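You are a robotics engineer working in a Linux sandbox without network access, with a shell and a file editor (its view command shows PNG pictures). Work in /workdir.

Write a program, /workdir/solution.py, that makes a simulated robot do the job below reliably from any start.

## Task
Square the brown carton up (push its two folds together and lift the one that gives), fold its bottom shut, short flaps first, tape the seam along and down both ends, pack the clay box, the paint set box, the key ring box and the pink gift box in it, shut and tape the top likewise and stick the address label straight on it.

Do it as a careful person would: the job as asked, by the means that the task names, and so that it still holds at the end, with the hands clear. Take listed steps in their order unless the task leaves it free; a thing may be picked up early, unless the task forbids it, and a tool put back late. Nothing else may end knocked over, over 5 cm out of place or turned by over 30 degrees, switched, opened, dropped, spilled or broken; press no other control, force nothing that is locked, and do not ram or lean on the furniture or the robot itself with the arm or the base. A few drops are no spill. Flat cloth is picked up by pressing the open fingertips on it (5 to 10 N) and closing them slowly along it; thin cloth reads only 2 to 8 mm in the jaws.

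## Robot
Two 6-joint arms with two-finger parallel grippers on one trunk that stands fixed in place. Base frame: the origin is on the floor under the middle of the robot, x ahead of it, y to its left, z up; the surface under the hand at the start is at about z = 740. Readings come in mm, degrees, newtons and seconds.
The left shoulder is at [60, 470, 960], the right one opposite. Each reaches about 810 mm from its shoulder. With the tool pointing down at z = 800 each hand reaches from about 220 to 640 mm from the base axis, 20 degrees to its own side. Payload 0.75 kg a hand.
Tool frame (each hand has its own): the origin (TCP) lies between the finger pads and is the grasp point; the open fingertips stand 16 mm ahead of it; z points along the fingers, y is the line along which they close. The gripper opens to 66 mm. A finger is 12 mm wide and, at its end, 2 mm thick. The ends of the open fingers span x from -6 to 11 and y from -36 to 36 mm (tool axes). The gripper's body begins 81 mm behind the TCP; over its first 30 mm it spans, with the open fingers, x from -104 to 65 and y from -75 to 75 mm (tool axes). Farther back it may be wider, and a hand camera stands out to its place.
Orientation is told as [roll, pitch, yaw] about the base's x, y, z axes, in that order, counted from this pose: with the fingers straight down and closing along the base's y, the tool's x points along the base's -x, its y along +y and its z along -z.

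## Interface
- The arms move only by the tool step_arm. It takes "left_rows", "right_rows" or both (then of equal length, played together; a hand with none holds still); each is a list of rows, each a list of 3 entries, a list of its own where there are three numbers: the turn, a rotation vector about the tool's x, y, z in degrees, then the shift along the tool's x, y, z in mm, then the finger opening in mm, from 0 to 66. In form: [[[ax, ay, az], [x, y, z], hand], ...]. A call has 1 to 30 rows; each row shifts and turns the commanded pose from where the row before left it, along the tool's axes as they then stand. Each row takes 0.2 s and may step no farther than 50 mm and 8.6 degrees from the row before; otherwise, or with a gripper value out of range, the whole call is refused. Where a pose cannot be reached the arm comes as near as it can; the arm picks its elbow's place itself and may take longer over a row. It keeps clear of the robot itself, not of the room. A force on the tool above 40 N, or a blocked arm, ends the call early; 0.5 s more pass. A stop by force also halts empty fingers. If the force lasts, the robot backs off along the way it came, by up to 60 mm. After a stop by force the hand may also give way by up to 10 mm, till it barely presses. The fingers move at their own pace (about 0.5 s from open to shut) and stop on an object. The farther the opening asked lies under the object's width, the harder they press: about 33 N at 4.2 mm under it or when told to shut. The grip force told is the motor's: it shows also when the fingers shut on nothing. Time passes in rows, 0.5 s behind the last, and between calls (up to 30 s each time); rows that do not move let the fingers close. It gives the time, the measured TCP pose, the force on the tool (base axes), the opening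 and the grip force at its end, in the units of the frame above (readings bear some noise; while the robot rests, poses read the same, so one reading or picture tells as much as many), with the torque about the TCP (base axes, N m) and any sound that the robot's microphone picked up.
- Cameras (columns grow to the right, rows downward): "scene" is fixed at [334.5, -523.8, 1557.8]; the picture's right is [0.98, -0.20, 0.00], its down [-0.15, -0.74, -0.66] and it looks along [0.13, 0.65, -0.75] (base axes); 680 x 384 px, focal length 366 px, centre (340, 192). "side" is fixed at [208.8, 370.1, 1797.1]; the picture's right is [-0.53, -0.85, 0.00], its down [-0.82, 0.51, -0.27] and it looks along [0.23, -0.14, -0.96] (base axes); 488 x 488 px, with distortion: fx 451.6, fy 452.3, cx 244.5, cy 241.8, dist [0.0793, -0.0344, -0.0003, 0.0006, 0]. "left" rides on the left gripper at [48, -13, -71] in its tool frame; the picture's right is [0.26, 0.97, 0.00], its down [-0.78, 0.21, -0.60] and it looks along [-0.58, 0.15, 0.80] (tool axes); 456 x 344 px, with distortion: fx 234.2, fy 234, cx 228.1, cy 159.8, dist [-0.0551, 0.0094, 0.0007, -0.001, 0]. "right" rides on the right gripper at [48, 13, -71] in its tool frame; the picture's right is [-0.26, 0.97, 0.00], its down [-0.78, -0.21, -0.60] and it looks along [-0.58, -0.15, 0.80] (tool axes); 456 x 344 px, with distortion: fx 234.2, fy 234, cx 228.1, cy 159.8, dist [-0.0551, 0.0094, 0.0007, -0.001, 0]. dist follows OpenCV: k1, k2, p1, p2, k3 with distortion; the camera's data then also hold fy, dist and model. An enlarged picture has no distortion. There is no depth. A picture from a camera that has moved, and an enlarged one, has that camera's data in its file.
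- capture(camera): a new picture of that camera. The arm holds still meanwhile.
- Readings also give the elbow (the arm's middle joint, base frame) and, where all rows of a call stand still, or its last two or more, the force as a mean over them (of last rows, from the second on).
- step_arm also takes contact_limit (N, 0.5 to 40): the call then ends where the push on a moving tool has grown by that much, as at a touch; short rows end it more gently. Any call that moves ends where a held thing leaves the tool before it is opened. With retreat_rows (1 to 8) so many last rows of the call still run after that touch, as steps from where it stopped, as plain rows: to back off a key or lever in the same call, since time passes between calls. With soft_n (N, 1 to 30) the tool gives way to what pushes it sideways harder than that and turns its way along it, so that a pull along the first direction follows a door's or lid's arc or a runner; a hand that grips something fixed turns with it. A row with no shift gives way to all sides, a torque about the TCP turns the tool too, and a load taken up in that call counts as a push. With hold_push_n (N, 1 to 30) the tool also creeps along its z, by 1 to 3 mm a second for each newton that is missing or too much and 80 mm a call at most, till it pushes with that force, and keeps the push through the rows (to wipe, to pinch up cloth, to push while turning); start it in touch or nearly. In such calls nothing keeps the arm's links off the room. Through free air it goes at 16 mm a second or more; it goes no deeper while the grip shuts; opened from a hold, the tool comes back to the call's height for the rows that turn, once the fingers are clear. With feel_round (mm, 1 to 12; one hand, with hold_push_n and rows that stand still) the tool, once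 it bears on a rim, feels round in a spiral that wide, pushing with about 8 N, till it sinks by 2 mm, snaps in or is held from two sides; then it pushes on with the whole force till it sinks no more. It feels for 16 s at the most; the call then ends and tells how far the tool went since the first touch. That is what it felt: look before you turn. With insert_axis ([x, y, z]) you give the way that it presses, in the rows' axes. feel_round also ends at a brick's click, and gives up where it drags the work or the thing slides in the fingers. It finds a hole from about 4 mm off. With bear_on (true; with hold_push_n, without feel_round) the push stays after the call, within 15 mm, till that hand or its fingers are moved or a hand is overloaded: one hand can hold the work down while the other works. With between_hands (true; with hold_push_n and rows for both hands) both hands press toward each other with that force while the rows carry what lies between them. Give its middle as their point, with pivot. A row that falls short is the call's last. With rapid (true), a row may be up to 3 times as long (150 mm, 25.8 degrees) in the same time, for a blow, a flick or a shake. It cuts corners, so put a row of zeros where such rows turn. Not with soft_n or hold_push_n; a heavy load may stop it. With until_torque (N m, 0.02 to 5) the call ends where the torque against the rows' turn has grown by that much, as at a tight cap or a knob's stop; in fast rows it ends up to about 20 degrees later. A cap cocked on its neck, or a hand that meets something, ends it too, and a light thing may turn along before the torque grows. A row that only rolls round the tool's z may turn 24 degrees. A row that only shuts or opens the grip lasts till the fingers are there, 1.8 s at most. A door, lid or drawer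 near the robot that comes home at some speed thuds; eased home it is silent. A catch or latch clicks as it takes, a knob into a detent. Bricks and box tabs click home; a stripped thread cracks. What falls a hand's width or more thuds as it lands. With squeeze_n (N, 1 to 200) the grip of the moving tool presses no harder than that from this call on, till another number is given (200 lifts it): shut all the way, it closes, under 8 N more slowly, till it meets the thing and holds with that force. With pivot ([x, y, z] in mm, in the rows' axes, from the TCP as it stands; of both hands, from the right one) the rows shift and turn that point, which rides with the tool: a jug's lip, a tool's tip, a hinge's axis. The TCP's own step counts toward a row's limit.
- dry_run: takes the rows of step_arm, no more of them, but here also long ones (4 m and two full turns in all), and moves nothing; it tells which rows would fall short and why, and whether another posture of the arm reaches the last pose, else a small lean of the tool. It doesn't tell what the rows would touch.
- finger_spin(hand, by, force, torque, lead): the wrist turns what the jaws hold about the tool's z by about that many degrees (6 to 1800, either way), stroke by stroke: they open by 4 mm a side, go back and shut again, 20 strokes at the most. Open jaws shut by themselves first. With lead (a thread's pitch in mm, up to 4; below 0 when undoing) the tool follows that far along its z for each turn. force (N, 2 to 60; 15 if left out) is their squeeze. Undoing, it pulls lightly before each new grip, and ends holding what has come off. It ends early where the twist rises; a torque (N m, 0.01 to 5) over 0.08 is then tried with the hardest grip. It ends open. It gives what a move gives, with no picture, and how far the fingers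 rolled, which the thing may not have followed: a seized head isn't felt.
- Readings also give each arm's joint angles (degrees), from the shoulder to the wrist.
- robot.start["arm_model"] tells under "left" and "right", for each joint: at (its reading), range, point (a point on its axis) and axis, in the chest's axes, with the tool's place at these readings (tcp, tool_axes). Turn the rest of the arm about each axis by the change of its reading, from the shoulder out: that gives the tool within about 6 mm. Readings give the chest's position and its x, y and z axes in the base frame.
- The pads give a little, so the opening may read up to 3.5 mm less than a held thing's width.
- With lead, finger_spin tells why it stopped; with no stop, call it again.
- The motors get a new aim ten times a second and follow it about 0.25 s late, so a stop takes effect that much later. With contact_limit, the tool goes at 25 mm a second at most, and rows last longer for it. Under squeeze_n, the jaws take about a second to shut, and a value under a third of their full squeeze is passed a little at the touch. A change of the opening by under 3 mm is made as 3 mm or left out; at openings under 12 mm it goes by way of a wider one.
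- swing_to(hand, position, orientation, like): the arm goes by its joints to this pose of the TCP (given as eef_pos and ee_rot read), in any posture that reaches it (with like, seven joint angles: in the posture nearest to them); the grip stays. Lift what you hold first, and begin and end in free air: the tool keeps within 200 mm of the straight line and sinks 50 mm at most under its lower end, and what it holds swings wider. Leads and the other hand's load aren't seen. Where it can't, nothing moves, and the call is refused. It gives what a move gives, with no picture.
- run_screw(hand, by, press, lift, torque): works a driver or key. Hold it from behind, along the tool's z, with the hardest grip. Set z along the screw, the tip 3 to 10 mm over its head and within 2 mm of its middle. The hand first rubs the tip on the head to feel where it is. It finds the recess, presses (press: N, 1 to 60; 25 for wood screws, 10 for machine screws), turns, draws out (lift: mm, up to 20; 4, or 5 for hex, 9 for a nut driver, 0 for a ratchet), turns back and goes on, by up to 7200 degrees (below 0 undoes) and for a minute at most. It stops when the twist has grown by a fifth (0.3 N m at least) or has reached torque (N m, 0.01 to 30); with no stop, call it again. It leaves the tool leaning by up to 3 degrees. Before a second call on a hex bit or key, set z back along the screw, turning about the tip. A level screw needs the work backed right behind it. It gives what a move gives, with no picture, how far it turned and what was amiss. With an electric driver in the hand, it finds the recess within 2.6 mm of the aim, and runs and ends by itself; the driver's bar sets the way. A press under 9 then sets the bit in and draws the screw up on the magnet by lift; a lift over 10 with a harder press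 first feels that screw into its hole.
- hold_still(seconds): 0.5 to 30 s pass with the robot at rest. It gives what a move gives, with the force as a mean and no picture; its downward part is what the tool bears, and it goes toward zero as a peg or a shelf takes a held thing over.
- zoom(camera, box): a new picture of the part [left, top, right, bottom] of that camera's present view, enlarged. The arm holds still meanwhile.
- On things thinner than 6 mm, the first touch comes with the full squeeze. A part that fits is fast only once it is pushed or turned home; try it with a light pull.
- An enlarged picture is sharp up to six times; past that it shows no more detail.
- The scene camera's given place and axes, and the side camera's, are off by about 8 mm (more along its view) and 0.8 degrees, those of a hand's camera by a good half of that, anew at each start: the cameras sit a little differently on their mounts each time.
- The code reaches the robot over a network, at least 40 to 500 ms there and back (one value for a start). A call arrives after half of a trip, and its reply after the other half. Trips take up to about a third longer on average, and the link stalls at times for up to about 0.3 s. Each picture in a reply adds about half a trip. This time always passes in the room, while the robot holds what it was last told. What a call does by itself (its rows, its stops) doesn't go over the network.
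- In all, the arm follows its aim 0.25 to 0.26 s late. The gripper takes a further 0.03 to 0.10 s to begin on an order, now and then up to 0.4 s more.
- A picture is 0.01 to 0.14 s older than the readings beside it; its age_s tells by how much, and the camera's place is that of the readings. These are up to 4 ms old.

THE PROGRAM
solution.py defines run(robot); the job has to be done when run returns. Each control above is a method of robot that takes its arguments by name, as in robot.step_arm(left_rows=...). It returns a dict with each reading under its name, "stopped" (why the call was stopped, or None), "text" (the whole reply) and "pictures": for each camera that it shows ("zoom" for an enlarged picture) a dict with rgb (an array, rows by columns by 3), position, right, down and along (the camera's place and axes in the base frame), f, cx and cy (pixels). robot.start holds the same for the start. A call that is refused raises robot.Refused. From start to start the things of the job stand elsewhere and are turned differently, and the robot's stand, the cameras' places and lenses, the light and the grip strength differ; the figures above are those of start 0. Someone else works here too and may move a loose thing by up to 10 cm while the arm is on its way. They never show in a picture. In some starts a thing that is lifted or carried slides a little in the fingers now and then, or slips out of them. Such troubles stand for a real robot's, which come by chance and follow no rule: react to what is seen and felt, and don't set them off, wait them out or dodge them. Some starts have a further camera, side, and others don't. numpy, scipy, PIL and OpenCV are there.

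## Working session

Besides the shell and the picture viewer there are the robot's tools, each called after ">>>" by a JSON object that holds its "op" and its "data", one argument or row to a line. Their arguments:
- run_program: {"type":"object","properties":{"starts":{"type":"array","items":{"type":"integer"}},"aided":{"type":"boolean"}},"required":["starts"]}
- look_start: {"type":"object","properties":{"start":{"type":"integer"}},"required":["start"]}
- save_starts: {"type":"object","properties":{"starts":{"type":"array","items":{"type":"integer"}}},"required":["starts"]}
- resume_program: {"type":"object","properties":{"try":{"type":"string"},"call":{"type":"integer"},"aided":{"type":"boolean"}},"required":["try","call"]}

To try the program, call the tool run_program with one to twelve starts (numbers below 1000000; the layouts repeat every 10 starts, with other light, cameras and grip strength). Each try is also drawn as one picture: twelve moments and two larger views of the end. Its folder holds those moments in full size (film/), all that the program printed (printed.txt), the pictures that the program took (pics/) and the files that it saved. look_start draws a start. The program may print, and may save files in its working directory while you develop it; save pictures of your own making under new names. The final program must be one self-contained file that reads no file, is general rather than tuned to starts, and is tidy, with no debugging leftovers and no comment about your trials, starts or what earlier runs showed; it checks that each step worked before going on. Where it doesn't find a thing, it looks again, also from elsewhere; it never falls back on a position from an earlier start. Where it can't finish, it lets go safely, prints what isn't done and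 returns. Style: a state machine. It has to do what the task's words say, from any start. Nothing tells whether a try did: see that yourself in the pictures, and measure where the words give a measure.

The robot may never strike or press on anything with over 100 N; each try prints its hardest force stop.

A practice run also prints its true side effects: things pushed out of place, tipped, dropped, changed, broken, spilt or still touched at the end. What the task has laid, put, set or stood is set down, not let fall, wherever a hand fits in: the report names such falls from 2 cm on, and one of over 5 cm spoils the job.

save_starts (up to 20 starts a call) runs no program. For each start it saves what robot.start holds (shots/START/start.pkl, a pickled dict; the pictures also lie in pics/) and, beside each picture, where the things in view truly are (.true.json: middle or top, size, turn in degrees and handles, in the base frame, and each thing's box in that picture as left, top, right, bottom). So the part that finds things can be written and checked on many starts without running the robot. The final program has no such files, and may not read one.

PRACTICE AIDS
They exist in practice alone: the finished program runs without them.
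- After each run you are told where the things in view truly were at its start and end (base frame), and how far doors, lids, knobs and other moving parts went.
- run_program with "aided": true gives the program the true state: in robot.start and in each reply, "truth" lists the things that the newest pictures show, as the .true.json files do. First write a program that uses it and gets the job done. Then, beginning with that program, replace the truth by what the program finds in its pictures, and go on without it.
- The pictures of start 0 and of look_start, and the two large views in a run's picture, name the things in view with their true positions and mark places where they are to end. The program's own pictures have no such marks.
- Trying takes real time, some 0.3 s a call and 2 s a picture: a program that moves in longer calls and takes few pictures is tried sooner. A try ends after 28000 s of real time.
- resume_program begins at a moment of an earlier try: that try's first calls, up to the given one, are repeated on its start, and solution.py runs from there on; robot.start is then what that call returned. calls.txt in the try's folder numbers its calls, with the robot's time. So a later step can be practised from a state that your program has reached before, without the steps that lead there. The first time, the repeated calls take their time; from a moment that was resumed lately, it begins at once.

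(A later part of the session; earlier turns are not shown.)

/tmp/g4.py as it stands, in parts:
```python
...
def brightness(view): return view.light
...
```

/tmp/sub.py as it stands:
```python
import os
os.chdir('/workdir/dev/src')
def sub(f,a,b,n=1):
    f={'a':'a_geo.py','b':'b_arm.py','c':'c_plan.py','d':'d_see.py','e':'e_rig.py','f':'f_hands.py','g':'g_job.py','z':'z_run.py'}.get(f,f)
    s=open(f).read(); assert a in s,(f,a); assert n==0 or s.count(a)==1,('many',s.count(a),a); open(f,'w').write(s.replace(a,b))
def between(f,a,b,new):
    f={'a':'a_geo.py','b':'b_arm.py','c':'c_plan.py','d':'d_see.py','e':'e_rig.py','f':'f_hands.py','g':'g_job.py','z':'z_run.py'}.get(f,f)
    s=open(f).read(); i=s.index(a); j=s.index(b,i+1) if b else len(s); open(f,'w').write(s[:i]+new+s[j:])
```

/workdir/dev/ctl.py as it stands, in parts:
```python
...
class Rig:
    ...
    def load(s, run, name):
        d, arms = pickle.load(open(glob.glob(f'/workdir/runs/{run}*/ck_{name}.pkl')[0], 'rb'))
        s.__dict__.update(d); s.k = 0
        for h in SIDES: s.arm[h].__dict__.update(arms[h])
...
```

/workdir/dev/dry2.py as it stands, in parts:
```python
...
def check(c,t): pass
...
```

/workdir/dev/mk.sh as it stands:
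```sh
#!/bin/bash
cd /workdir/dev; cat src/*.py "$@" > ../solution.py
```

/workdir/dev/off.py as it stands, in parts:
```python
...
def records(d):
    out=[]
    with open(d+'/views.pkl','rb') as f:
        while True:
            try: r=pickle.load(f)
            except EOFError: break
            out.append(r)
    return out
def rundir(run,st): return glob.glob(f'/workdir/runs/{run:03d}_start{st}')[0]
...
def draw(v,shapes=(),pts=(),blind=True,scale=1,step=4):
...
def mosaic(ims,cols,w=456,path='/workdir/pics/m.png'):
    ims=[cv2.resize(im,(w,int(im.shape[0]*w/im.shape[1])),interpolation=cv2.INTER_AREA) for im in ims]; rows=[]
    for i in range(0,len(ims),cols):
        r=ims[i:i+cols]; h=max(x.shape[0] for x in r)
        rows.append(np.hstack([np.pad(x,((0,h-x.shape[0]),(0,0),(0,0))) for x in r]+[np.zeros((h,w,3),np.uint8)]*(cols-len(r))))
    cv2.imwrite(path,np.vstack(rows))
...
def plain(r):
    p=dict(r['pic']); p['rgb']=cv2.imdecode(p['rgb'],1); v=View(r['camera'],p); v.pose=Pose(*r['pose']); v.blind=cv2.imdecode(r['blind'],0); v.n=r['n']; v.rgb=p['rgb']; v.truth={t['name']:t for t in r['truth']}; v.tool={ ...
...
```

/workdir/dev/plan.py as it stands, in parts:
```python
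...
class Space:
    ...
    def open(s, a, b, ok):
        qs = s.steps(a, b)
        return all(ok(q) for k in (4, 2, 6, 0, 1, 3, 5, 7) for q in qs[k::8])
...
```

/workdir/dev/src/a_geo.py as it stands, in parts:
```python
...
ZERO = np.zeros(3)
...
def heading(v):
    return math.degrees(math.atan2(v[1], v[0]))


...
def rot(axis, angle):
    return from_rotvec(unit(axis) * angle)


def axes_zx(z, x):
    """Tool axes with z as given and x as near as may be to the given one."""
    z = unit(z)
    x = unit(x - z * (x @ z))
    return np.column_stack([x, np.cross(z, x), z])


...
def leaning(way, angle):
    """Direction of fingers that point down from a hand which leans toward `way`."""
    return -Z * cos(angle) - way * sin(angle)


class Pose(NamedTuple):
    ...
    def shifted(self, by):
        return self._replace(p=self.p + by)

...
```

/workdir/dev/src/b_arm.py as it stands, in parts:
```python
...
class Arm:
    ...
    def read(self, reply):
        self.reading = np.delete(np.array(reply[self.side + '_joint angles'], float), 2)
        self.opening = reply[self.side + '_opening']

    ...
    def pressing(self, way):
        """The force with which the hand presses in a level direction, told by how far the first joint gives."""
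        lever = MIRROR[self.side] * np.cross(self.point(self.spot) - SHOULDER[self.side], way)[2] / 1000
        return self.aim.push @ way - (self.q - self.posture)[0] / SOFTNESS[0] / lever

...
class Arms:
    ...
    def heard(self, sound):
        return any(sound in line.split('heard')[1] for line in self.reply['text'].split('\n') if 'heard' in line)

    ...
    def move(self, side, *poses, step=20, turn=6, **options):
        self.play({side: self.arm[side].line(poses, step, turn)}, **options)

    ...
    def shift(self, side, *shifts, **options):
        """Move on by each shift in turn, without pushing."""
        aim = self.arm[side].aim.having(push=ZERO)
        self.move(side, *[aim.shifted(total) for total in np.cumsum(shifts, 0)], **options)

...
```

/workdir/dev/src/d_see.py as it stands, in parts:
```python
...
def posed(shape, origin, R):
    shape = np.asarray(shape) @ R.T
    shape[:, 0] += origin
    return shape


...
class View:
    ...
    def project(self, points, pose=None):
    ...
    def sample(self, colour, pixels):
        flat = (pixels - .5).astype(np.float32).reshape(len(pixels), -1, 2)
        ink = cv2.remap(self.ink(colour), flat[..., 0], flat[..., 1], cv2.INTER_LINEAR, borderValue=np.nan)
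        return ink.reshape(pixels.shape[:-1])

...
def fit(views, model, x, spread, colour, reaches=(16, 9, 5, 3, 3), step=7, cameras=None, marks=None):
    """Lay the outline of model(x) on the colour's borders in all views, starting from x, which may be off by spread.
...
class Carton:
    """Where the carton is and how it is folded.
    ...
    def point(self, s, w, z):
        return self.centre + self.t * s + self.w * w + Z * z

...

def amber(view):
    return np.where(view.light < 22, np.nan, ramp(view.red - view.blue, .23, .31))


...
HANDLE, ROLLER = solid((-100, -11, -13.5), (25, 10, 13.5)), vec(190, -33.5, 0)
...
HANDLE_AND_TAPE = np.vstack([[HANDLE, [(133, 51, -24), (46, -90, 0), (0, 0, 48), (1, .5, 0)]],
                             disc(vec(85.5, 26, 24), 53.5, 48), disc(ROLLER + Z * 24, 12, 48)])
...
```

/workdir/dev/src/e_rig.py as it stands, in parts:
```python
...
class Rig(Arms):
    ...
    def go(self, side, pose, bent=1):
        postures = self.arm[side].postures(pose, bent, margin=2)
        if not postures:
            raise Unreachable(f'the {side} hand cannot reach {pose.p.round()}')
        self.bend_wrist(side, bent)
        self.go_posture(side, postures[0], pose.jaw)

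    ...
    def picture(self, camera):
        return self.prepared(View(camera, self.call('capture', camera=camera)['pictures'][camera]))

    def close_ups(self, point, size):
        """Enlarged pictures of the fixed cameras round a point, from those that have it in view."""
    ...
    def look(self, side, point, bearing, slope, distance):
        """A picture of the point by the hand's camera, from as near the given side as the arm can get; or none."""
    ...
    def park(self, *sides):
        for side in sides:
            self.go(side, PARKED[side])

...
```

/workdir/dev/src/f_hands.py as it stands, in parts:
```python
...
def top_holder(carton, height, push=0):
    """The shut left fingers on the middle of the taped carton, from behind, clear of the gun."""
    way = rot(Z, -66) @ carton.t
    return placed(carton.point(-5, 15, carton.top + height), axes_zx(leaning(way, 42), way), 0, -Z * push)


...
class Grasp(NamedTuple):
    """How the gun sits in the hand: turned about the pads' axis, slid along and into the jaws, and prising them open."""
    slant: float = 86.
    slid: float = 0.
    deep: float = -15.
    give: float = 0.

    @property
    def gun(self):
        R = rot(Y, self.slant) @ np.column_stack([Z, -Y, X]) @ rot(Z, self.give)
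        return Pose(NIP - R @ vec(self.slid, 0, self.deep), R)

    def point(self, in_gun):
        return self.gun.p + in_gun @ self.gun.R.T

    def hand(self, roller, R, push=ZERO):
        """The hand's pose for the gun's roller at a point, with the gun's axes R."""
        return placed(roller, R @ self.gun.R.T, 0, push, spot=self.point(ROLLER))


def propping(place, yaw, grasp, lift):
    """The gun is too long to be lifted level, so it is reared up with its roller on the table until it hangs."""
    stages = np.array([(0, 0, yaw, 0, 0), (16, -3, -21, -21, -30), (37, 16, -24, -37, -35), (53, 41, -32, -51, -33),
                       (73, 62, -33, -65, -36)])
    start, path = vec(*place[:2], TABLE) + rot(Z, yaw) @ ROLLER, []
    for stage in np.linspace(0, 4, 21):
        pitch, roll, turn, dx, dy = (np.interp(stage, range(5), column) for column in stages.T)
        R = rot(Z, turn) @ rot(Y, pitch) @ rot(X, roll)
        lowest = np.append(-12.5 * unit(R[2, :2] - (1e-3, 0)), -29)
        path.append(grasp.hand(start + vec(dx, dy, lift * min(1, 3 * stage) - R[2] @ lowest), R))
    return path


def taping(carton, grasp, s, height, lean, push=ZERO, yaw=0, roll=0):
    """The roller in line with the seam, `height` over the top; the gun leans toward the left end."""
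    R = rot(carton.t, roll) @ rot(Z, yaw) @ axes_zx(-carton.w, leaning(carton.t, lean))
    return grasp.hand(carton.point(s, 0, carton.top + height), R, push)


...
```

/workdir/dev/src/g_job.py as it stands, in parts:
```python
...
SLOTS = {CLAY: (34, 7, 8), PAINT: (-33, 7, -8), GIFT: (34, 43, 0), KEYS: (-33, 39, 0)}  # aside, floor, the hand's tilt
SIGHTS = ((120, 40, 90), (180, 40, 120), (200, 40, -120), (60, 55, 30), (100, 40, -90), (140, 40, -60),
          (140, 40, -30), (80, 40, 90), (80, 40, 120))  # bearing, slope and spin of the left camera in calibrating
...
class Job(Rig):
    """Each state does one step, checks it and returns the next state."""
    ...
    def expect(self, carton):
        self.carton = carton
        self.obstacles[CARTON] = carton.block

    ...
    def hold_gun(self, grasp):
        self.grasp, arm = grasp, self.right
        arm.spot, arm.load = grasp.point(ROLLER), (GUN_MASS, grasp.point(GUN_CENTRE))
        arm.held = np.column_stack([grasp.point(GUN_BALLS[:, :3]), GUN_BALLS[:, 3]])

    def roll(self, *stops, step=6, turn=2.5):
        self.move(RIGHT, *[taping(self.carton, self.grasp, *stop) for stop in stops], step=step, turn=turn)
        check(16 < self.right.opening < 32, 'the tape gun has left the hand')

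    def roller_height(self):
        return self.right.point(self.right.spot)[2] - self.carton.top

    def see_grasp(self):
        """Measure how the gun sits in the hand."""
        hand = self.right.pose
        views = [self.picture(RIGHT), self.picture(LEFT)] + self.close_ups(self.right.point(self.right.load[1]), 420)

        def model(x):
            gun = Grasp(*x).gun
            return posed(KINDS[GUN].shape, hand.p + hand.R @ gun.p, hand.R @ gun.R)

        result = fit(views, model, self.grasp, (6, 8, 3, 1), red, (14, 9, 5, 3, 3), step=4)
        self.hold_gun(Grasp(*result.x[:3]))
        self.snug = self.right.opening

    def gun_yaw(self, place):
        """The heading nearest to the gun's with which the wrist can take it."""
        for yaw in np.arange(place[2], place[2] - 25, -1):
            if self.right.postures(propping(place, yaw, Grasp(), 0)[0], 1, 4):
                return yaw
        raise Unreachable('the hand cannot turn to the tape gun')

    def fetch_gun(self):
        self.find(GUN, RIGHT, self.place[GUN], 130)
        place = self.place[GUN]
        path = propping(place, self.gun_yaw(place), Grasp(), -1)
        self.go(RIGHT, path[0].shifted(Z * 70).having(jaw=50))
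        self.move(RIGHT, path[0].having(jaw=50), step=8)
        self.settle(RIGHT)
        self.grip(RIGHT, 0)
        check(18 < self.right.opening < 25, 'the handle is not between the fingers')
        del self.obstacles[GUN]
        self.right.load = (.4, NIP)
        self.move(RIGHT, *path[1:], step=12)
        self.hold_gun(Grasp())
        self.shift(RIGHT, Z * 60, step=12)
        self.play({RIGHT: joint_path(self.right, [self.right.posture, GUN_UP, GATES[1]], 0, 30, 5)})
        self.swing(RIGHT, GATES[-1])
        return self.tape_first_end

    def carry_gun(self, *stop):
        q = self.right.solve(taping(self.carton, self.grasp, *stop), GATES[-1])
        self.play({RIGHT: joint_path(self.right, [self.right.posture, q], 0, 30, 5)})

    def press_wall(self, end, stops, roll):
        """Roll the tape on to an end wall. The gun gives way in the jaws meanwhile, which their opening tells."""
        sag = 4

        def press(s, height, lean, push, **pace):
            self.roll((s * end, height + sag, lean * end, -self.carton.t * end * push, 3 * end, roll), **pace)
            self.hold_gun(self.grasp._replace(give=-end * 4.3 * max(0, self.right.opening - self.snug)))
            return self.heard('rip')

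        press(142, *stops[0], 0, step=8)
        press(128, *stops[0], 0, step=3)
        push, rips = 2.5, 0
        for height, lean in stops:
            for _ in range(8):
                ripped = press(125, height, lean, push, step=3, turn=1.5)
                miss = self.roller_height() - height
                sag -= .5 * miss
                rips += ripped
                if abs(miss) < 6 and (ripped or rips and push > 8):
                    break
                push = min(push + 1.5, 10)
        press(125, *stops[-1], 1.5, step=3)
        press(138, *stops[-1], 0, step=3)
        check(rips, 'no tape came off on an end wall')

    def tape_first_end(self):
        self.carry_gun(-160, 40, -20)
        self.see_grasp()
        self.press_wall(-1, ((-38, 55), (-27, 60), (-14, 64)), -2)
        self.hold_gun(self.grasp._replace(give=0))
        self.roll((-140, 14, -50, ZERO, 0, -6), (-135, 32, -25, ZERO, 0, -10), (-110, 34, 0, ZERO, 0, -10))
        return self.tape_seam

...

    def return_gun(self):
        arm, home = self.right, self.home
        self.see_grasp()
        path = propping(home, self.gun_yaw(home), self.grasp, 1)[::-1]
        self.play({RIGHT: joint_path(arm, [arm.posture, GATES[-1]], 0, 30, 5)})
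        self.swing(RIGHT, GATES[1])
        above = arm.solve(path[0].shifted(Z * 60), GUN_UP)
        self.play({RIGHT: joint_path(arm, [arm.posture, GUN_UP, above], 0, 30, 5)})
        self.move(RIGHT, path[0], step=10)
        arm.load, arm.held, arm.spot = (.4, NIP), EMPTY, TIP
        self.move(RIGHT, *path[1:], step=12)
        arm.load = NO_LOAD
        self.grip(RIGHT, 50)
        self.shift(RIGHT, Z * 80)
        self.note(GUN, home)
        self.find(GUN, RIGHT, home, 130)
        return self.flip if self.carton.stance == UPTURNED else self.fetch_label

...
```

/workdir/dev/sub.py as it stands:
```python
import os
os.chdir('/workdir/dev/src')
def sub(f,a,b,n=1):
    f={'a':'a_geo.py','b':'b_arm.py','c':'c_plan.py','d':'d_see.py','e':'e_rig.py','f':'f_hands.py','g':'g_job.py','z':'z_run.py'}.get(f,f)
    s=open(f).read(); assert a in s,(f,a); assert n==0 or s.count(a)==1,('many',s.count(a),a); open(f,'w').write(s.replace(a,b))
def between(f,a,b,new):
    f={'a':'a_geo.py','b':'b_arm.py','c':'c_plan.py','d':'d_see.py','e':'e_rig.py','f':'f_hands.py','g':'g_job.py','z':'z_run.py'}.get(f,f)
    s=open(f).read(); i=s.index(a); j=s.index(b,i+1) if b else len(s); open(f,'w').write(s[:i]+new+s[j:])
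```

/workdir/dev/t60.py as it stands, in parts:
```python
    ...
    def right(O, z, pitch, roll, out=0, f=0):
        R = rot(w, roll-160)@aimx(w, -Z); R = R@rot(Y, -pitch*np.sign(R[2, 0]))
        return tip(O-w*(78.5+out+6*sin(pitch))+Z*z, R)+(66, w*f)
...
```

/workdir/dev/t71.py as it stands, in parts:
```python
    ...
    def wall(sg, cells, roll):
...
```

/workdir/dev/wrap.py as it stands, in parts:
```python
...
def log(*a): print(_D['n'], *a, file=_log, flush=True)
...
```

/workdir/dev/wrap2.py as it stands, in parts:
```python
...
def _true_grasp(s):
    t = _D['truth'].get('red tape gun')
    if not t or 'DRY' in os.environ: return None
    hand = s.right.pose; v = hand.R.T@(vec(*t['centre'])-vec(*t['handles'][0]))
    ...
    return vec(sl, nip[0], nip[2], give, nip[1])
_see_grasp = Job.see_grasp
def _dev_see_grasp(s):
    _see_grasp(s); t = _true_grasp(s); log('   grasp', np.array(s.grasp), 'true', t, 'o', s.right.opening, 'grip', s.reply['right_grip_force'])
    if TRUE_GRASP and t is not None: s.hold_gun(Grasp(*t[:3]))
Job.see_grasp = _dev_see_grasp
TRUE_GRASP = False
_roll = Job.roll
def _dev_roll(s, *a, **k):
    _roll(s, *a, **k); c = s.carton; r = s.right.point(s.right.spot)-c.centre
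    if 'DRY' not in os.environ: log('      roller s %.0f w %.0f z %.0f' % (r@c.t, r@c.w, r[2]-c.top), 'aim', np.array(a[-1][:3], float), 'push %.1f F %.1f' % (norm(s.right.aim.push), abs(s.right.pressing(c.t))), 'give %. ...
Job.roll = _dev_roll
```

View /workdir/pics/m.png

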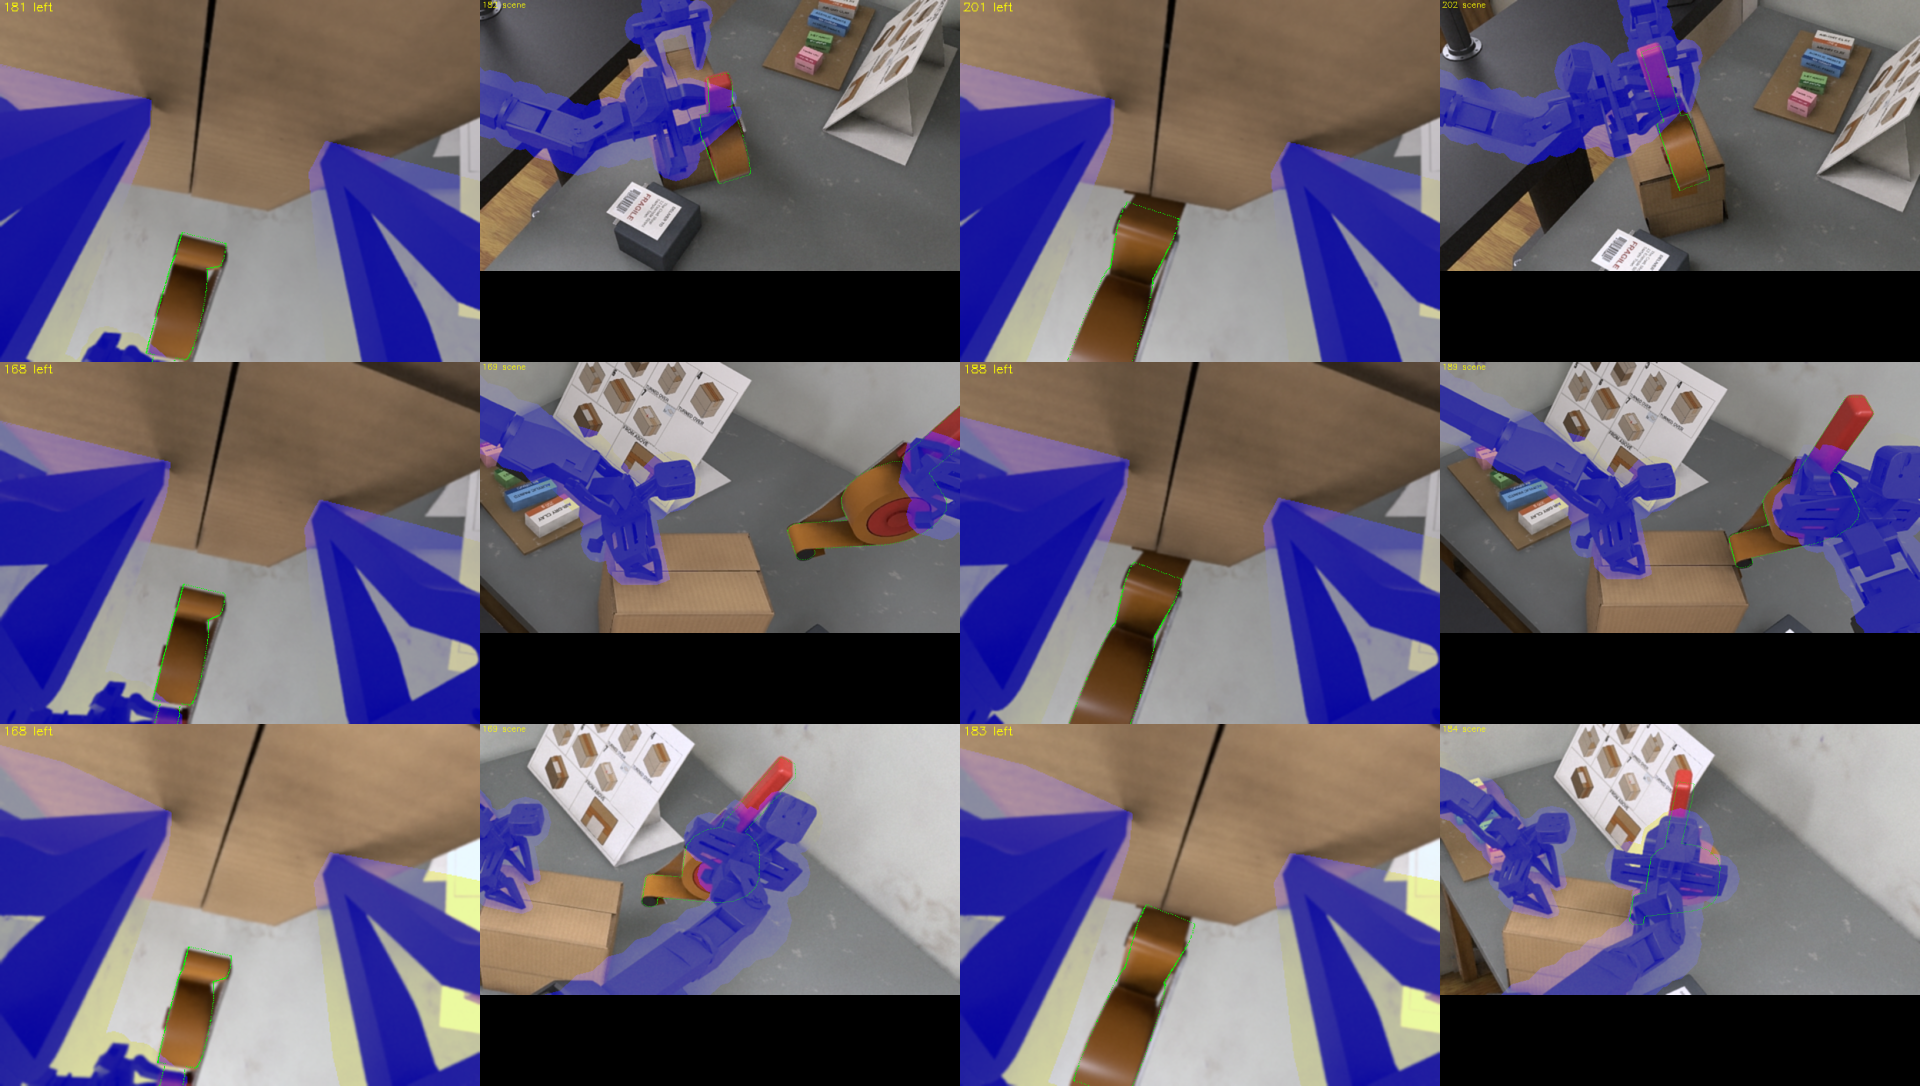

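```bash
cd /workdir/dev; python - <<'EOF'
exec(open('/workdir/dev/sub.py').read())
sub('f', '''    slant: float = 86.
    slid: float = 0.
    deep: float = -15.''', '''    slant: float = 83.
    slid: float = -2.
    deep: float = -11.''')
sub('f', '''def taping(carton, grasp, s, height, lean, push=ZERO, yaw=0, roll=0):
    """The roller in line with the seam, `height` over the top; the gun leans toward the left end."""
    R = rot(carton.t, roll) @ rot(Z, yaw) @ axes_zx(-carton.w, leaning(carton.t, lean))
''', '''def taping(carton, grasp, s, height, lean, push=ZERO, roll=0):
    """The roller in line with the seam, `height` over the top; the gun leans toward the left end."""
    R = rot(carton.t, roll) @ axes_zx(-carton.w, leaning(carton.t, lean))
''')
sub('f', '''def propping(place, yaw, grasp, lift):''', '''PICK = Grasp(86, 0, -15)


def propping(place, yaw, grasp, lift):''')
sub('g', "propping(place, yaw, Grasp(), 0)", "propping(place, yaw, PICK, 0)")
sub('g', "propping(place, self.gun_yaw(place), Grasp(), -1)", "propping(place, self.gun_yaw(place), PICK, 1)")
sub('d', '''def amber(view):''', '''def brightness(view):
    return view.light


def amber(view):''')
between('g', "    def see_grasp(self):", "    def gun_yaw(self, place):", '''    def see_grasp(self, views, spread):
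        """Measure how the gun sits in the hand."""
        hand = self.right.pose

        def model(x):
            gun = Grasp(*x).gun
            return posed(HANDLE_AND_TAPE, hand.p + hand.R @ gun.p, hand.R @ gun.R)

        result = fit(views, model, self.grasp._replace(give=0), spread, amber, (45, 28, 16, 9, 5, 3, 3), step=4)
        check(result.share > .35, 'the tape gun is not to be seen in the hand')
        self.hold_gun(Grasp(*result.x[:3]))

    def see_seam(self):
        """Find the dark line between the flaps in a picture of the left hand, which looks along it."""
        view, carton = self.picture(LEFT), self.carton
        s, w = np.arange(-100, 21, 6.), np.arange(-30, 30.1, .5)
        light = view.sample(brightness, view.project(carton.point(s[:, None, None], w[:, None], carton.top)))
        light = np.nan_to_num(light, nan=255) / np.median(np.nan_to_num(light, nan=255), 1)[:, None]
        dark = light.min(1) < .75
        if dark.sum() > 10:
            line, misses = np.polyfit(s[dark], w[light.argmin(1)][dark], 1, full=True)[:2]
            if misses < dark.sum():
                self.expect(Carton(carton.stance, *carton.point(0, line[1], 0)[:2],
                                   carton.heading - heading((1, line[0])), *carton.numbers[3:]))
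        return view

''')
between('g', "    def press_wall(self, end, stops, roll):", "    def return_gun(self):", '''    def press_wall(self, end, heights, leans):
        """Roll the tape on to an end wall. The gun gives way in the jaws meanwhile, which their opening tells."""
        inward, s, sag, rips = -self.carton.t * end, 124, 0, 0

        def press(s, height, lean, push, step=3):
            self.roll((s * end, height + sag, lean * end, inward * push), step=step, turn=2)
            self.hold_gun(self.grasp._replace(give=-end * 4.2 * max(0, self.right.opening - self.snug)))

        stops = np.linspace((heights[0], leans[0]), (heights[1], leans[1]), 9)
        press(143, *stops[0], 0, step=8)
        sag -= self.roller_height() - heights[0]
        press(128, *stops[0], 2)
        for height, lean in (stops[0], stops[0], *stops):
            press(s, height, lean, WALL_PUSH)
            rips += self.heard('rip')
            s -= 2 * (WALL_PUSH - self.right.pressing(inward))
            sag -= .25 * (self.roller_height() - height)
        press(s, *stops[-1], 1)
        press(138, *stops[-1], 0)
        self.hold_gun(self.grasp._replace(give=0))
        check(rips, 'no tape came off on an end wall')

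    def tape_first_end(self):
        self.carry_gun(-160, 40, -20)
        self.snug = self.right.opening
        self.see_grasp([self.see_seam()], (6, 8, 4, .1))
        self.press_wall(-1, (-47, -12), (54, 62))
        self.roll((-140, 14, -50, ZERO, -6), (-135, 32, -25, ZERO, -10), (-110, 34, 0, ZERO, -10))
        return self.tape_seam

    def tape_seam(self):
        self.see_grasp([self.see_seam()], (5, .1, .1, .1))
        carton = self.carton
        self.roll((-97, 22, 0), (-97, 9, 0, -Z * 8), step=3)
        height = self.roller_height()
        self.roll((-97, height, 0, -Z * 12), (-14, height, 0, -Z * 12), step=5)
        self.shift(LEFT, ZERO, Z * 40, Z * 20 + carton.w * 170)
        self.roll((0, height, 0, -Z * 12), (110, height, 27, -Z * 12), step=5)
        self.roll(*[(105, height, 48 - 2 * push, -Z * push) for push in np.arange(9.5, 4, -.7)])
        self.go(LEFT, top_holder(carton, 35).shifted(carton.w * 40))
        self.move(LEFT, top_holder(carton, 8))
        self.move(LEFT, top_holder(carton, 2, 24), step=5)
        self.roll((104, 30, 45), (140, 30, 60))
        return self.tape_last_end

    def tape_last_end(self):
        self.press_wall(1, (-11, -48), (69, 62))
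        self.roll((144, 0, 54), (190, 45, 42, ZERO, -5), step=8)
        self.shift(LEFT, ZERO, Z * 50)
        self.roll((150, 50, 10, ZERO, -8), step=20, turn=4)
        return self.return_gun

''')
sub('g', '''        self.see_grasp()
        path = propping(home''', '''        middle = arm.point(arm.load[1])
        self.see_grasp(self.look(LEFT, middle, 70, 25, 330) + self.close_ups(middle, 420), (6, 8, 4, .1))
        self.park(LEFT)
        path = propping(home''')
sub('g', "SIGHTS = (", "WALL_PUSH = 6.3\nSIGHTS = (")
sub('../wrap2.py', "def _dev_see_grasp(s):\n    _see_grasp(s);", "def _dev_see_grasp(s, *a):\n    _see_grasp(s, *a); s.picture(RIGHT);")
sub('../wrap2.py', '''    if 'DRY' not in os.environ: log('      roller''', '''    rip = 'RIP'*s.heard('rip'); tr = ''
    if TRUE_ROLLER and 'DRY' not in os.environ:
        s.picture(RIGHT); t = _true_grasp(s); G = Grasp(*t[:4]); p = s.right.point(G.point(ROLLER)+G.gun.R@(-Y*t[4]))-c.centre
        tr = 'TRUE s %.0f w %.0f z %.0f sl %.1f give %.1f slid %.0f' % (p@c.t, p@c.w, p[2]-c.top, t[0], t[3], t[1])
    if 'DRY' not in os.environ: log('      roller''')
sub('../wrap2.py', '''s.right.q-s.right.posture, 'RIP'*s.heard('rip'))''', '''(s.right.q-s.right.posture)[[0, 1, 5]], 'o', s.right.opening, tr, rip)''')
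sub('../wrap2.py', "TRUE_GRASP = False", "TRUE_GRASP = TRUE_ROLLER = False")
EOF
grep -n "def point" -A2 src/d_see.py; cat > /tmp/x.py <<'EOF'
TRUE_ROLLER=True
STOP='flip'
EOF
./mk.sh wrap.py wrap2.py; python dry2.py 0 | tail -5; ./mk.sh wrap.py wrap2.py /tmp/x.py
```

```text
18:def points_of(shape, which, where):
19-    return shape[which, 0] + np.einsum('nk,nkd->nd', where, shape[which, 1:])
20-
--
250:    def point(self, s, w, z):
251-        return self.centre + self.t * s + self.w * w + Z * z
252-
ended in tape_first_end
  stand_up left room 5 room0@1401 [290  49 894];
  fetch_gun right q5 15 @1540 [ 538 -187 1267]; joint 4 @1531 [ 402 -422  762];
  tape_first_end right q5 18 @1571 [ 550 -194 1192];
0 calls 84 cpu 3
```

```bash
cd /workdir/dev; cat dry2.py; cat dry_extra.py
```

```text
"""kinematic dry run with a perfect fake robot and true places"""
import sys,pickle,os,json,glob,numpy as np
os.environ['DRY']='1'; os.makedirs('/tmp/dry',exist_ok=True); os.chdir('/tmp/dry'); open('log.txt','w')
exec(open('/workdir/solution.py').read())
st=pickle.load(open(f'/workdir/shots/{sys.argv[1]}/start.pkl','rb')); TR={}
for f in glob.glob(f'/workdir/runs/089_start{sys.argv[1]}/views.pkl'):
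    with open(f,'rb') as f:
        try:
            while 1: TR.update({t['name']:t for t in pickle.load(f)['truth']})
        except EOFError: pass
class Fake:
    start=st
    class Refused(Exception): pass
M={}; SKIP={}
def _fake(s,name,**kw):
    _D['n']+=1
    for h,a in s.arm.items(): a.reading=a.posture-a.offset; a.opening=a.jaw
    return dict(st,text='',stopped=None)
Arms.call=_fake
_row=Arm.row
def _dry_row(s,pose):
    r=_row(s,pose); q=s.posture; f=sys._getframe(1); names=[]
    line=0
    while f: names.append(f.f_code.co_name); line=f.f_lineno if f.f_code.co_name==_D['state'] else line; job=f.f_locals.get('job') ; f=f.f_back if not job else None
    if 'go_posture' not in names:
        m=M.setdefault((_D['state'],s.side),{}); at='@%d %s'%(line,np.round(pose.p).astype(int))
        def low(k,v,n=''): m[k]=min(m.get(k,(1e9,'')),(round(v),n+at))
        low('q3',q[2]); low('q5',abs(q[4])); low('joint',joint_margin(q))
        for n,b in list(job.obstacles.items())+[('room%d'%i,b) for i,b in enumerate(ROOM[1:])]:
            if n!=CARTON and n not in SKIP.get(_D['state'],()): low('room',clearance(pose,[b]),n)
        c,rad,w=arm_balls(s.side,q,s.jaw,s.held); o=job.arm[OTHER[s.side]]; c2,r2,_=arm_balls(o.side,o.posture,o.jaw,o.held)
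        if 'move_both' not in names: low('other',(norm(c[:,None]-c2,axis=-1)-rad[:,None]-r2).min())
        if w[0]<265: low('wrist',w[2])
    return r
Arm.row=_dry_row
def check(c,t): pass
Rig.picture=lambda s,c:None
Rig.close_ups=lambda s,p,z:[]
def true_place(name):
    t=TR[{GUN:'red tape gun',BOARD:'order ware board'}.get(name,name)]; O=vec(*t['centre']); yaw=t['yaw']+(90 if name in(LABEL,BOARD) else 0)
    if name==GUN: O=O-rot(Z,yaw)@vec(52.5,17,0)
    return vec(O[0],O[1],yaw,KINDS[name].height)
def locate(views,name,near,reach): return Fit(true_place(name),np.zeros(4),1,999)
def search(views,model,starts,*a): return starts[0]
def fit(views,model,x,*a,**k): return Fit(np.array(x),np.zeros(8),1,999)
def _cal(s):
    t=TR['brown carton']; s.obstacles={'things':Block((500,0,780),(500,1300,90))}; s.park(*SIDES); s.expect(Carton(LYING,*t['centre'][:2],t['yaw']+180,2)); return s.survey
Job.calibrate=_cal
_ex=Job.expect
def _dry_ex(s,c): log('   expect',c.stance,c.numbers); _ex(s,c)
Job.expect=_dry_ex
_save=lambda *a:None
if os.path.exists('/workdir/dev/dry_extra.py'): exec(open('/workdir/dev/dry_extra.py').read())
t0=time.time(); run(Fake)
LOW=dict(q3=45,q5=20,joint=12,room=10,other=5,wrist=912)
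for k,m in M.items():
    bad=[f'{a} {b[0]} {b[1]};' for a,b in m.items() if b[0]<LOW[a] or len(sys.argv)>2]
    if bad: print(' ',*k,*bad)
print(sys.argv[1],'calls',_D['n'],'cpu',round(time.time()-t0))
SKIP={'fetch_gun':(GUN,),'pack':BOXES+(BOARD,),'fetch_label':(LABEL,)}
```

```bash
cd /workdir/dev; cat >> dry_extra.py <<'EOF'
Job.see_seam=lambda s:None
EOF
sed -i 's/vec(52.5,17,0)/vec(48.5,17,0)/' dry2.py; ./mk.sh wrap.py wrap2.py; python dry2.py 0 | tail -15; ./mk.sh wrap.py wrap2.py /tmp/x.py
```

```text
ended in smooth_label
  stand_up left room 5 room0@1401 [290  49 894];
  fetch_gun right q5 15 @1540 [ 538 -187 1267]; joint 4 @1531 [ 406 -422  762];
  tape_first_end right q5 18 @1571 [ 550 -194 1192];
  tape_seam right q5 14 @1585 [ 414  -23 1119]; other -3 @1590 [ 263   99 1028];
  tape_seam left other -10 @1588 [436 -13 865];
  tape_last_end right room 9 room0@1594 [194 155 917]; other -10 @1597 [ 288   44 1089];
  return_gun right q5 15 @1606 [ 537 -196 1188]; joint 5 @1615 [ 404 -422  786];
  flip right joint 10 @1635 [333 -41 938]; wrist 909 @1638 [334 -44 824];
  spread right q5 16 @1652 [309 -70 837];
  fetch_label right room 0 tape gun@1705 [ 405 -266  822]; wrist 907 @1705 [ 410 -266  820];
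  lay_label right room 0 room0@1726 [320 -28 876];
0 calls 335 cpu 7
```

>>> {"op": "resume_program", "data": {
  "try": "095_start20",
  "call": 165,
  "aided": true
}}

```text
start 20: the program ran to its end; ended at 496 s after 110 calls; force stops 0; side effects: ca gun is still touched; picture: runs/100_start20/film.png
truly, at the start (base frame, mm): brown carton middle [430.0, 100.0, 742.0], turned -90.0 degrees; clay box middle [522.0, 544.0, 765.0], turned 9.0 degrees; brown carton inside top [385.0, 100.0, 818.0], turned -90.0 degrees; paint set box middle [530.0, 464.0, 763.0], turned 2.0 degrees; key ring box middle [538.0, 385.0, 761.0], turned 12.0 degrees; pink gift box middle [545.0, 305.0, 767.0], turned -1.0 degrees; address label middle [469.0, -250.0, 815.0], turned -90.0 degrees; brown carton back bottom flap middle [341.0, -50.0, 751.0], turned to 0.0 degrees (shut 90.0, open 0.0); brown carton back wall middle [430.0, -50.0, 751.0], turned to 178.0 degrees (shut 90.0, open 0.0); brown carton front bottom flap middle [341.0, 100.0, 742.0], turned to 0.0 degrees (shut 90.0, open 0.0); order ware board middle [529.0, 424.0, 744.0], turned 6.0 degrees; brown carton left bottom flap middle [345.0, 135.0, 748.0], turned to 0.0 degrees (shut 90.0, open 0.0); brown carton left wall middle [430.0, 135.0, 748.0], turned to 2.0 degrees (shut 90.0, open 0.0); brown carton back top flap middle [519.0, -50.0, 751.0], turned to 0.0 degrees (shut 90.0, open 0.0); brown carton front top flap middle [519.0, 100.0, 742.0], turned to 0.0 degrees (shut 90.0, open 0.0); brown carton left top flap middle [515.0, 135.0, 748.0], turned to 0.0 degrees (shut 90.0, open 0.0)
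truly, at the end (base frame, mm): brown carton middle [363.0, -92.0, 866.0], turned -41.0 degrees; clay box middle [522.0, 544.0, 765.0], turned 9.0 degrees; brown carton inside top [413.0, -34.0, 911.0], turned -41.0 degrees; paint set box middle [530.0, 464.0, 763.0], turned 2.0 degrees; key ring box middle [538.0, 385.0, 761.0], turned 12.0 degrees; pink gift box middle [545.0, 305.0, 767.0], turned -1.0 degrees; address label middle [469.0, -250.0, 815.0], turned -90.0 degrees; red tape gun middle [303.0, 24.0, 1114.0], turned -7.0 degrees; brown carton left bottom flap middle [357.0, 12.0, 899.0], turned to 111.3 degrees (shut 90.0, open 0.0); brown carton front bottom flap middle [388.0, -64.0, 917.0], turned to 90.8 degrees (shut 90.0, open 0.0); brown carton back bottom flap middle [444.0, -10.0, 917.0], turned to 90.9 degrees (shut 90.0, open 0.0); brown carton left wall middle [331.0, 36.0, 866.0], turned to 87.2 degrees (shut 90.0, open 0.0); brown carton right bottom flap middle [475.0, -85.0, 899.0], turned to 112.3 degrees (shut 90.0, open 0.0); brown carton back wall middle [469.0, 19.0, 866.0], turned to 92.8 degrees (shut 90.0, open 0.0); brown carton left top flap middle [331.0, 36.0, 782.0], turned to 0.0 degrees (shut 90.0, open 0.0); brown carton right wall middle [501.0, -109.0, 866.0], turned to 87.2 degrees (shut 90.0, open 0.0)
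truly, parts that move: brown carton back bottom flap turns from 90 (shut) to 0 (open) degrees: 0 at the start, -3.2 to 90.9 on the way, 90.9 at the end; brown carton back wall turns from 90 (shut) to 0 (open) degrees: 178 at the start, 70.3 to 178 on the way, 92.8 at the end; brown carton front bottom flap turns from 90 (shut) to 0 (open) degrees: 0 at the start, -3.3 to 91 on the way, 90.8 at the end; brown carton left bottom flap turns from 90 (shut) to 0 (open) degrees: 0 at the start, -1.3 to 172 on the way, 111.3 at the end; brown carton left wall turns from 90 (shut) to 0 (open) degrees: 2 at the start, 2 to 109.7 on the way, 87.2 at the end; brown carton back top flap turns from 90 (shut) to 0 (open) degrees: 0 at the start, -5.2 to 1.1 on the way, -0.5 at the end; brown carton front top flap turns from 90 (shut) to 0 (open) degrees: 0 at the start, 0 to 5.1 on the way, 1.4 at the end; brown carton left top flap turns from 90 (shut) to 0 (open) degrees: 0 at the start, 0 to 0 on the way, 0 at the end
FAILED return_gun Trouble('the tape gun is not to be seen in the hand')
ended in return_gun
```

```bash
cd /workdir; grep -v " L1[0-9]* r \|heard: rip$" runs/100*/log.txt | cut -c1-200
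```

```text
165 resumed /workdir/runs/095_start20/ck_165_fetch_gun_339.0.pkl
165 STATE fetch_gun t 339.0
167    fit 1 [ 408.8 -421.6    0.5  767.5] doubt [0.6 0.2 0.2 1.5] share 0.98 120
167    note tape gun [ 408.8 -421.6    0.5  767.5] [455.0, -405.0, 769.0] 0.0
178 STATE tape_first_end t 373.1
180    fit 1 [ 81.6  -3.  -12.   -0. ] doubt [0.4 0.5 1.  0.1] share 0.71 134
181    grasp [ 81.6  -3.  -12.    0. ] true [ 82.3  -2.5 -15.6   0.2   4.1] o 21.6 grip 33.3
183       roller s -143 w -1 z -44 aim [-143.  -47.  -54.] push 0.0 F 0.1 give 0.0 dq [-0.  -0.5  0.2] o 21.6 TRUE s -140 w -3 z -39 sl 81.0 give -0.5 slid -2 
185       roller s -125 w -1 z -52 aim [-128.  -50.  -54.] push 2.0 F 1.6 give 0.0 dq [0.2 0.2 0.4] o 21.6 TRUE s -124 w -3 z -49 sl 81.0 give 0.1 slid -2 
187       roller s -124 w -1 z -49 aim [-124.  -50.  -54.] push 6.3 F 6.7 give 0.0 dq [-0.2  0.2  0.8] o 21.6 TRUE s -123 w -3 z -49 sl 81.4 give 0.7 slid -3 RIP
189       roller s -123 w -1 z -49 aim [-124.9  -49.4  -54. ] push 6.3 F 6.3 give 0.0 dq [-0.   0.1  0.6] o 21.6 TRUE s -123 w -4 z -48 sl 81.3 give 0.7 slid -2 
191       roller s -123 w -1 z -50 aim [-124.9  -48.8  -54. ] push 6.3 F 6.3 give 0.0 dq [-0.   0.2  0.6] o 21.6 TRUE s -124 w -4 z -49 sl 81.7 give 1.0 slid -2 
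193       roller s -123 w -0 z -49 aim [-124.9  -43.8  -55. ] push 6.3 F 5.7 give 0.0 dq [ 0.3  0.1 -0.9] o 21.6 TRUE s -124 w -2 z -47 sl 81.2 give 0.8 slid -1 
195       roller s -123 w -0 z -47 aim [-123.7  -37.9  -56. ] push 6.3 F 5.6 give 0.0 dq [ 0.3  0.3 -1.6] o 21.6 TRUE s -125 w -4 z -48 sl 81.5 give 1.7 slid -2 
197       roller s -122 w -1 z -43 aim [-122.3  -31.5  -57. ] push 6.3 F 5.8 give 0.0 dq [ 0.2  0.5 -2.1] o 22.0 TRUE s -123 w -6 z -46 sl 81.9 give 2.1 slid -3 
199       roller s -123 w -2 z -35 aim [-121.2  -23.6  -58. ] push 6.3 F 6.3 give 1.7 dq [ 0.   0.5 -2.6] o 22.0 TRUE s -123 w -4 z -36 sl 81.3 give 3.1 slid -2 RIP
201       roller s -122 w -1 z -28 aim [-121.2  -17.8  -59. ] push 6.3 F 6.2 give 1.7 dq [ 0.   0.5 -2.2] o 22.4 TRUE s -124 w -4 z -33 sl 81.6 give 4.2 slid -3 
203       roller s -124 w -0 z -22 aim [-121.   -11.3  -60. ] push 6.3 F 6.3 give 3.4 dq [-0.   0.5 -2.5] o 22.4 TRUE s -124 w -4 z -24 sl 81.8 give 5.1 slid -3 
205       roller s -123 w -1 z -17 aim [-121.1   -6.6  -61. ] push 6.3 F 6.3 give 3.4 dq [ 0.   0.3 -2.7] o 22.4 TRUE s -123 w -4 z -19 sl 81.7 give 4.7 slid -3 RIP
207       roller s -123 w -1 z -13 aim [-121.   -2.  -62.] push 6.3 F 6.2 give 3.4 dq [ 0.   0.3 -2.8] o 22.4 TRUE s -123 w -5 z -15 sl 81.7 give 4.7 slid -3 
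209       roller s -124 w -1 z -7 aim [-120.9   -1.7  -62. ] push 1.0 F 1.7 give 3.4 dq [-0.3  0.3 -0.8] o 22.4 TRUE s -124 w -7 z -8 sl 82.2 give 4.9 slid -3 
211       roller s -137 w -1 z 2 aim [-138.    -1.7  -62. ] push 0.0 F 0.1 give 3.4 dq [-0.  -0.5  0.1] o 22.4 TRUE s -138 w -7 z -0 sl 82.0 give 4.6 slid -3 
214       roller s -110 w -0 z 33 aim [-110.   34.    0.] push 0.0 F 0.2 give 0.0 dq [-0.1  0.1  0.8] o 21.6 TRUE s -109 w -8 z 34 sl 82.7 give 0.9 slid -1 
214 STATE tape_seam t 412.5
215    fit 1 [ 82.9  -3.  -12.    0. ] doubt [0.1 0.1 0.1 0.1] share 0.65 100
216    grasp [ 82.9  -3.  -12.    0. ] true [ 82.7  -1.  -15.8   0.9   3.4] o 21.6 grip 32.3
218       roller s -99 w 0 z 10 aim [-97.   9.   0.] push 8.0 F 0.4 give 0.0 dq [-0.2  0.   0.4] o 21.6 TRUE s -97 w -3 z 11 sl 82.8 give 0.0 slid -2 RIP
219   NOTE heard: rip, rip
220       roller s -23 w -2 z 9 aim [-14.    9.5   0. ] push 12.0 F 1.7 give 0.0 dq [-0.7 -0.2  0.9] o 21.6 TRUE s -19 w -4 z 10 sl 82.6 give -0.3 slid -2 RIP
221   L1584 l e[ 0.4  0.3 -1.4] o66.0 F[ 0  0 -5] q[86 42]
222   NOTE heard: rip, rip, rip, rip, rip
223   NOTE heard: rip, rip
224       roller s 102 w 1 z 10 aim [110.    9.5  27. ] push 12.0 F 1.1 give 0.0 dq [-0.5  0.2 -1.7] o 21.6 TRUE s 102 w -5 z 11 sl 84.0 give 0.9 slid -2 RIP
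226       roller s 104 w -1 z 10 aim [105.    9.5  38.8] push 4.6 F 0.2 give 0.0 dq [-0.1 -0.2 -0.6] o 21.6 TRUE s 103 w -7 z 12 sl 83.8 give 1.0 slid -1 
228   L1588 l e[ 0.6 -0.3  2.4] o0.0 F[ 2 -1  4] q[54 67]
229   L1589 l e[ 1.  -0.   1.9] o0.0 F[-3  4 23] q[54 67]
231       roller s 138 w -1 z 32 aim [140.  30.  60.] push 0.0 F 0.3 give 0.0 dq [-0.1 -0.6  0. ] o 21.6 TRUE s 142 w -5 z 31 sl 83.4 give -0.2 slid -0 
231 STATE tape_last_end t 451.8
233       roller s 142 w -1 z -8 aim [143. -11.  69.] push 0.0 F 0.3 give 0.0 dq [-0.1 -0.7 -0.2] o 21.6 TRUE s 145 w -6 z -10 sl 83.4 give -0.2 slid -1 
235       roller s 125 w -1 z -14 aim [128. -14.  69.] push 2.0 F 1.7 give -0.0 dq [-0.1  0.1 -0.7] o 21.6 TRUE s 129 w -5 z -17 sl 83.5 give -0.9 slid -1 
237       roller s 121 w -1 z -13 aim [124. -14.  69.] push 6.3 F 6.1 give -0.0 dq [-0.1  0.  -0.6] o 22.0 TRUE s 128 w -12 z -20 sl 85.6 give -2.2 slid -1 RIP
239       roller s 123 w -1 z -17 aim [123.6 -12.2  69. ] push 6.3 F 6.1 give -1.7 dq [-0.1  0.1  1.1] o 22.0 TRUE s 129 w -13 z -20 sl 85.5 give -2.9 slid -1 
241       roller s 122 w -1 z -16 aim [123.2 -10.7  69. ] push 6.3 F 6.0 give -1.7 dq [-0.1  0.   1.1] o 22.0 TRUE s 128 w -12 z -19 sl 85.6 give -2.9 slid -1 
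243       roller s 122 w -1 z -14 aim [122.5 -14.1  68.1] push 6.3 F 6.5 give -1.7 dq [ 0.1  0.1 -0.1] o 22.0 TRUE s 128 w -13 z -20 sl 85.7 give -3.6 slid -2 
245       roller s 122 w -1 z -19 aim [122.8 -19.1  67.2] push 6.3 F 6.5 give -1.7 dq [ 0.1  0.  -0.6] o 22.0 TRUE s 129 w -14 z -25 sl 85.8 give -4.0 slid -1 
247       roller s 122 w -1 z -20 aim [123.3 -24.1  66.4] push 6.3 F 6.6 give -1.7 dq [ 0.1 -0.1 -1.4] o 22.0 TRUE s 128 w -12 z -27 sl 85.7 give -3.8 slid -2 
249       roller s 121 w -1 z -27 aim [123.8 -30.   65.5] push 6.3 F 6.1 give -1.7 dq [-0.1 -0.3 -1. ] o 22.0 TRUE s 128 w -14 z -32 sl 86.0 give -3.4 slid -1 
251       roller s 121 w 1 z -31 aim [123.5 -35.3  64.6] push 6.3 F 5.9 give -1.7 dq [-0.2 -0.3 -0.5] o 22.0 TRUE s 128 w -10 z -37 sl 85.2 give -3.6 slid -1 
253       roller s 120 w -1 z -38 aim [122.6 -40.6  63.8] push 6.3 F 6.2 give -1.7 dq [-0.  -0.3 -1. ] o 22.4 TRUE s 129 w -14 z -45 sl 86.0 give -4.2 slid -1 RIP
255       roller s 122 w -0 z -41 aim [122.5 -44.4  62.9] push 6.3 F 6.4 give -3.4 dq [ 0.  -0.2 -0.8] o 22.4 TRUE s 128 w -15 z -46 sl 86.3 give -4.8 slid -1 
257       roller s 121 w -0 z -45 aim [122.7 -49.5  62. ] push 6.3 F 6.3 give -3.4 dq [ 0.  -0.3 -0.9] o 22.4 TRUE s 127 w -14 z -49 sl 86.1 give -4.5 slid -1 
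259       roller s 121 w -1 z -46 aim [122.7 -50.3  62. ] push 1.0 F 1.0 give -3.4 dq [ 0.  -0.4 -0.9] o 22.4 TRUE s 128 w -13 z -51 sl 85.6 give -5.2 slid -1 
261       roller s 137 w -0 z -47 aim [138.  -50.3  62. ] push 0.0 F 0.2 give -3.4 dq [-0.1 -0.6 -0.1] o 22.4 TRUE s 145 w -13 z -52 sl 86.0 give -5.2 slid -1 
262   NOTE heard: snap
263       roller s 189 w -1 z 42 aim [190.  45.  42.] push 0.0 F 0.3 give 0.0 dq [ 0.1  0.4 -0.4] o 22.4 TRUE s 207 w -12 z 33 sl 85.8 give -4.9 slid -2 
264   L1596 l e[ 0.1 -0.6 -3.9] o0.0 F[ 2 -3 -5] q[47 73]
266       roller s 146 w 1 z 50 aim [150.  50.  10.] push 0.0 F 0.5 give 0.0 dq [-0.2  0.2 -1.3] o 22.0 TRUE s 158 w -12 z 48 sl 85.9 give -2.5 slid -3 
266 STATE return_gun t 484.8
271    fit 3 [ 85.7  -9.8 -13.9  -0. ] doubt [0.2 0.5 0.3 0.1] share 0.25 159
271 FAILED return_gun Trouble('the tape gun is not to be seen in the hand') 
272 END C[363.0, -92.0, 866.0] y-41.0 t90 clay box[522.0, 544.0, 765.0] y9.0 t0 paint set[530.0, 464.0, 763.0] y2.0 t0 key ring [538.0, 385.0, 761.0] y12.0 t0 pink gift[545.0, 305.0, 767.0] y-1.0 t0 a
273 END C[363.0, -92.0, 866.0] y-41.0 t90 clay box[522.0, 544.0, 765.0] y9.0 t0 paint set[530.0, 464.0, 763.0] y2.0 t0 key ring [538.0, 385.0, 761.0] y12.0 t0 pink gift[545.0, 305.0, 767.0] y-1.0 t0 a
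```

```bash
cd /workdir/dev; cat > /tmp/g5.py <<'EOF'
exec(open('/workdir/dev/off.py').read())
d=rundir(100,20); V=[plain(r) for r in records(d) if r['n']>266]
hand=V[0].tool[RIGHT]
def model(x):
    gun=Grasp(*x).gun; return posed(HANDLE_AND_TAPE,hand.p+hand.R@gun.p,hand.R@gun.R)
for v in V[:3]:
    f=fit([v],model,Grasp(82.9,-3,-12),(6,8,4,.1),amber,(45,28,16,9,5,3,3),step=4); print(v.n,f)
mosaic([draw(v,[model((85.7,-9.8,-13.9,0))],step=2,scale=1.3) for v in V[:3]]+[draw(v,blind=False) for v in V[-2:]],3,620)
EOF
python /tmp/g5.py
```

```text
269 Fit(x=array([ 91.19, -11.51, -16.14,  -0.01]), doubt=array([1.49, 0.84, 3.03, 0.1 ]), share=np.float64(0.4319526627218935), count=73)
270 Fit(x=array([ 85.62,  -9.34, -13.95,   0.  ]), doubt=array([0.15, 0.57, 0.28, 0.1 ]), share=np.float64(0.4230769230769231), count=121)
271 Fit(x=array([ 80.32, -17.07, -10.59,  -0.03]), doubt=array([1.19, 4.04, 3.45, 0.1 ]), share=np.float64(0.21176470588235294), count=36)
```

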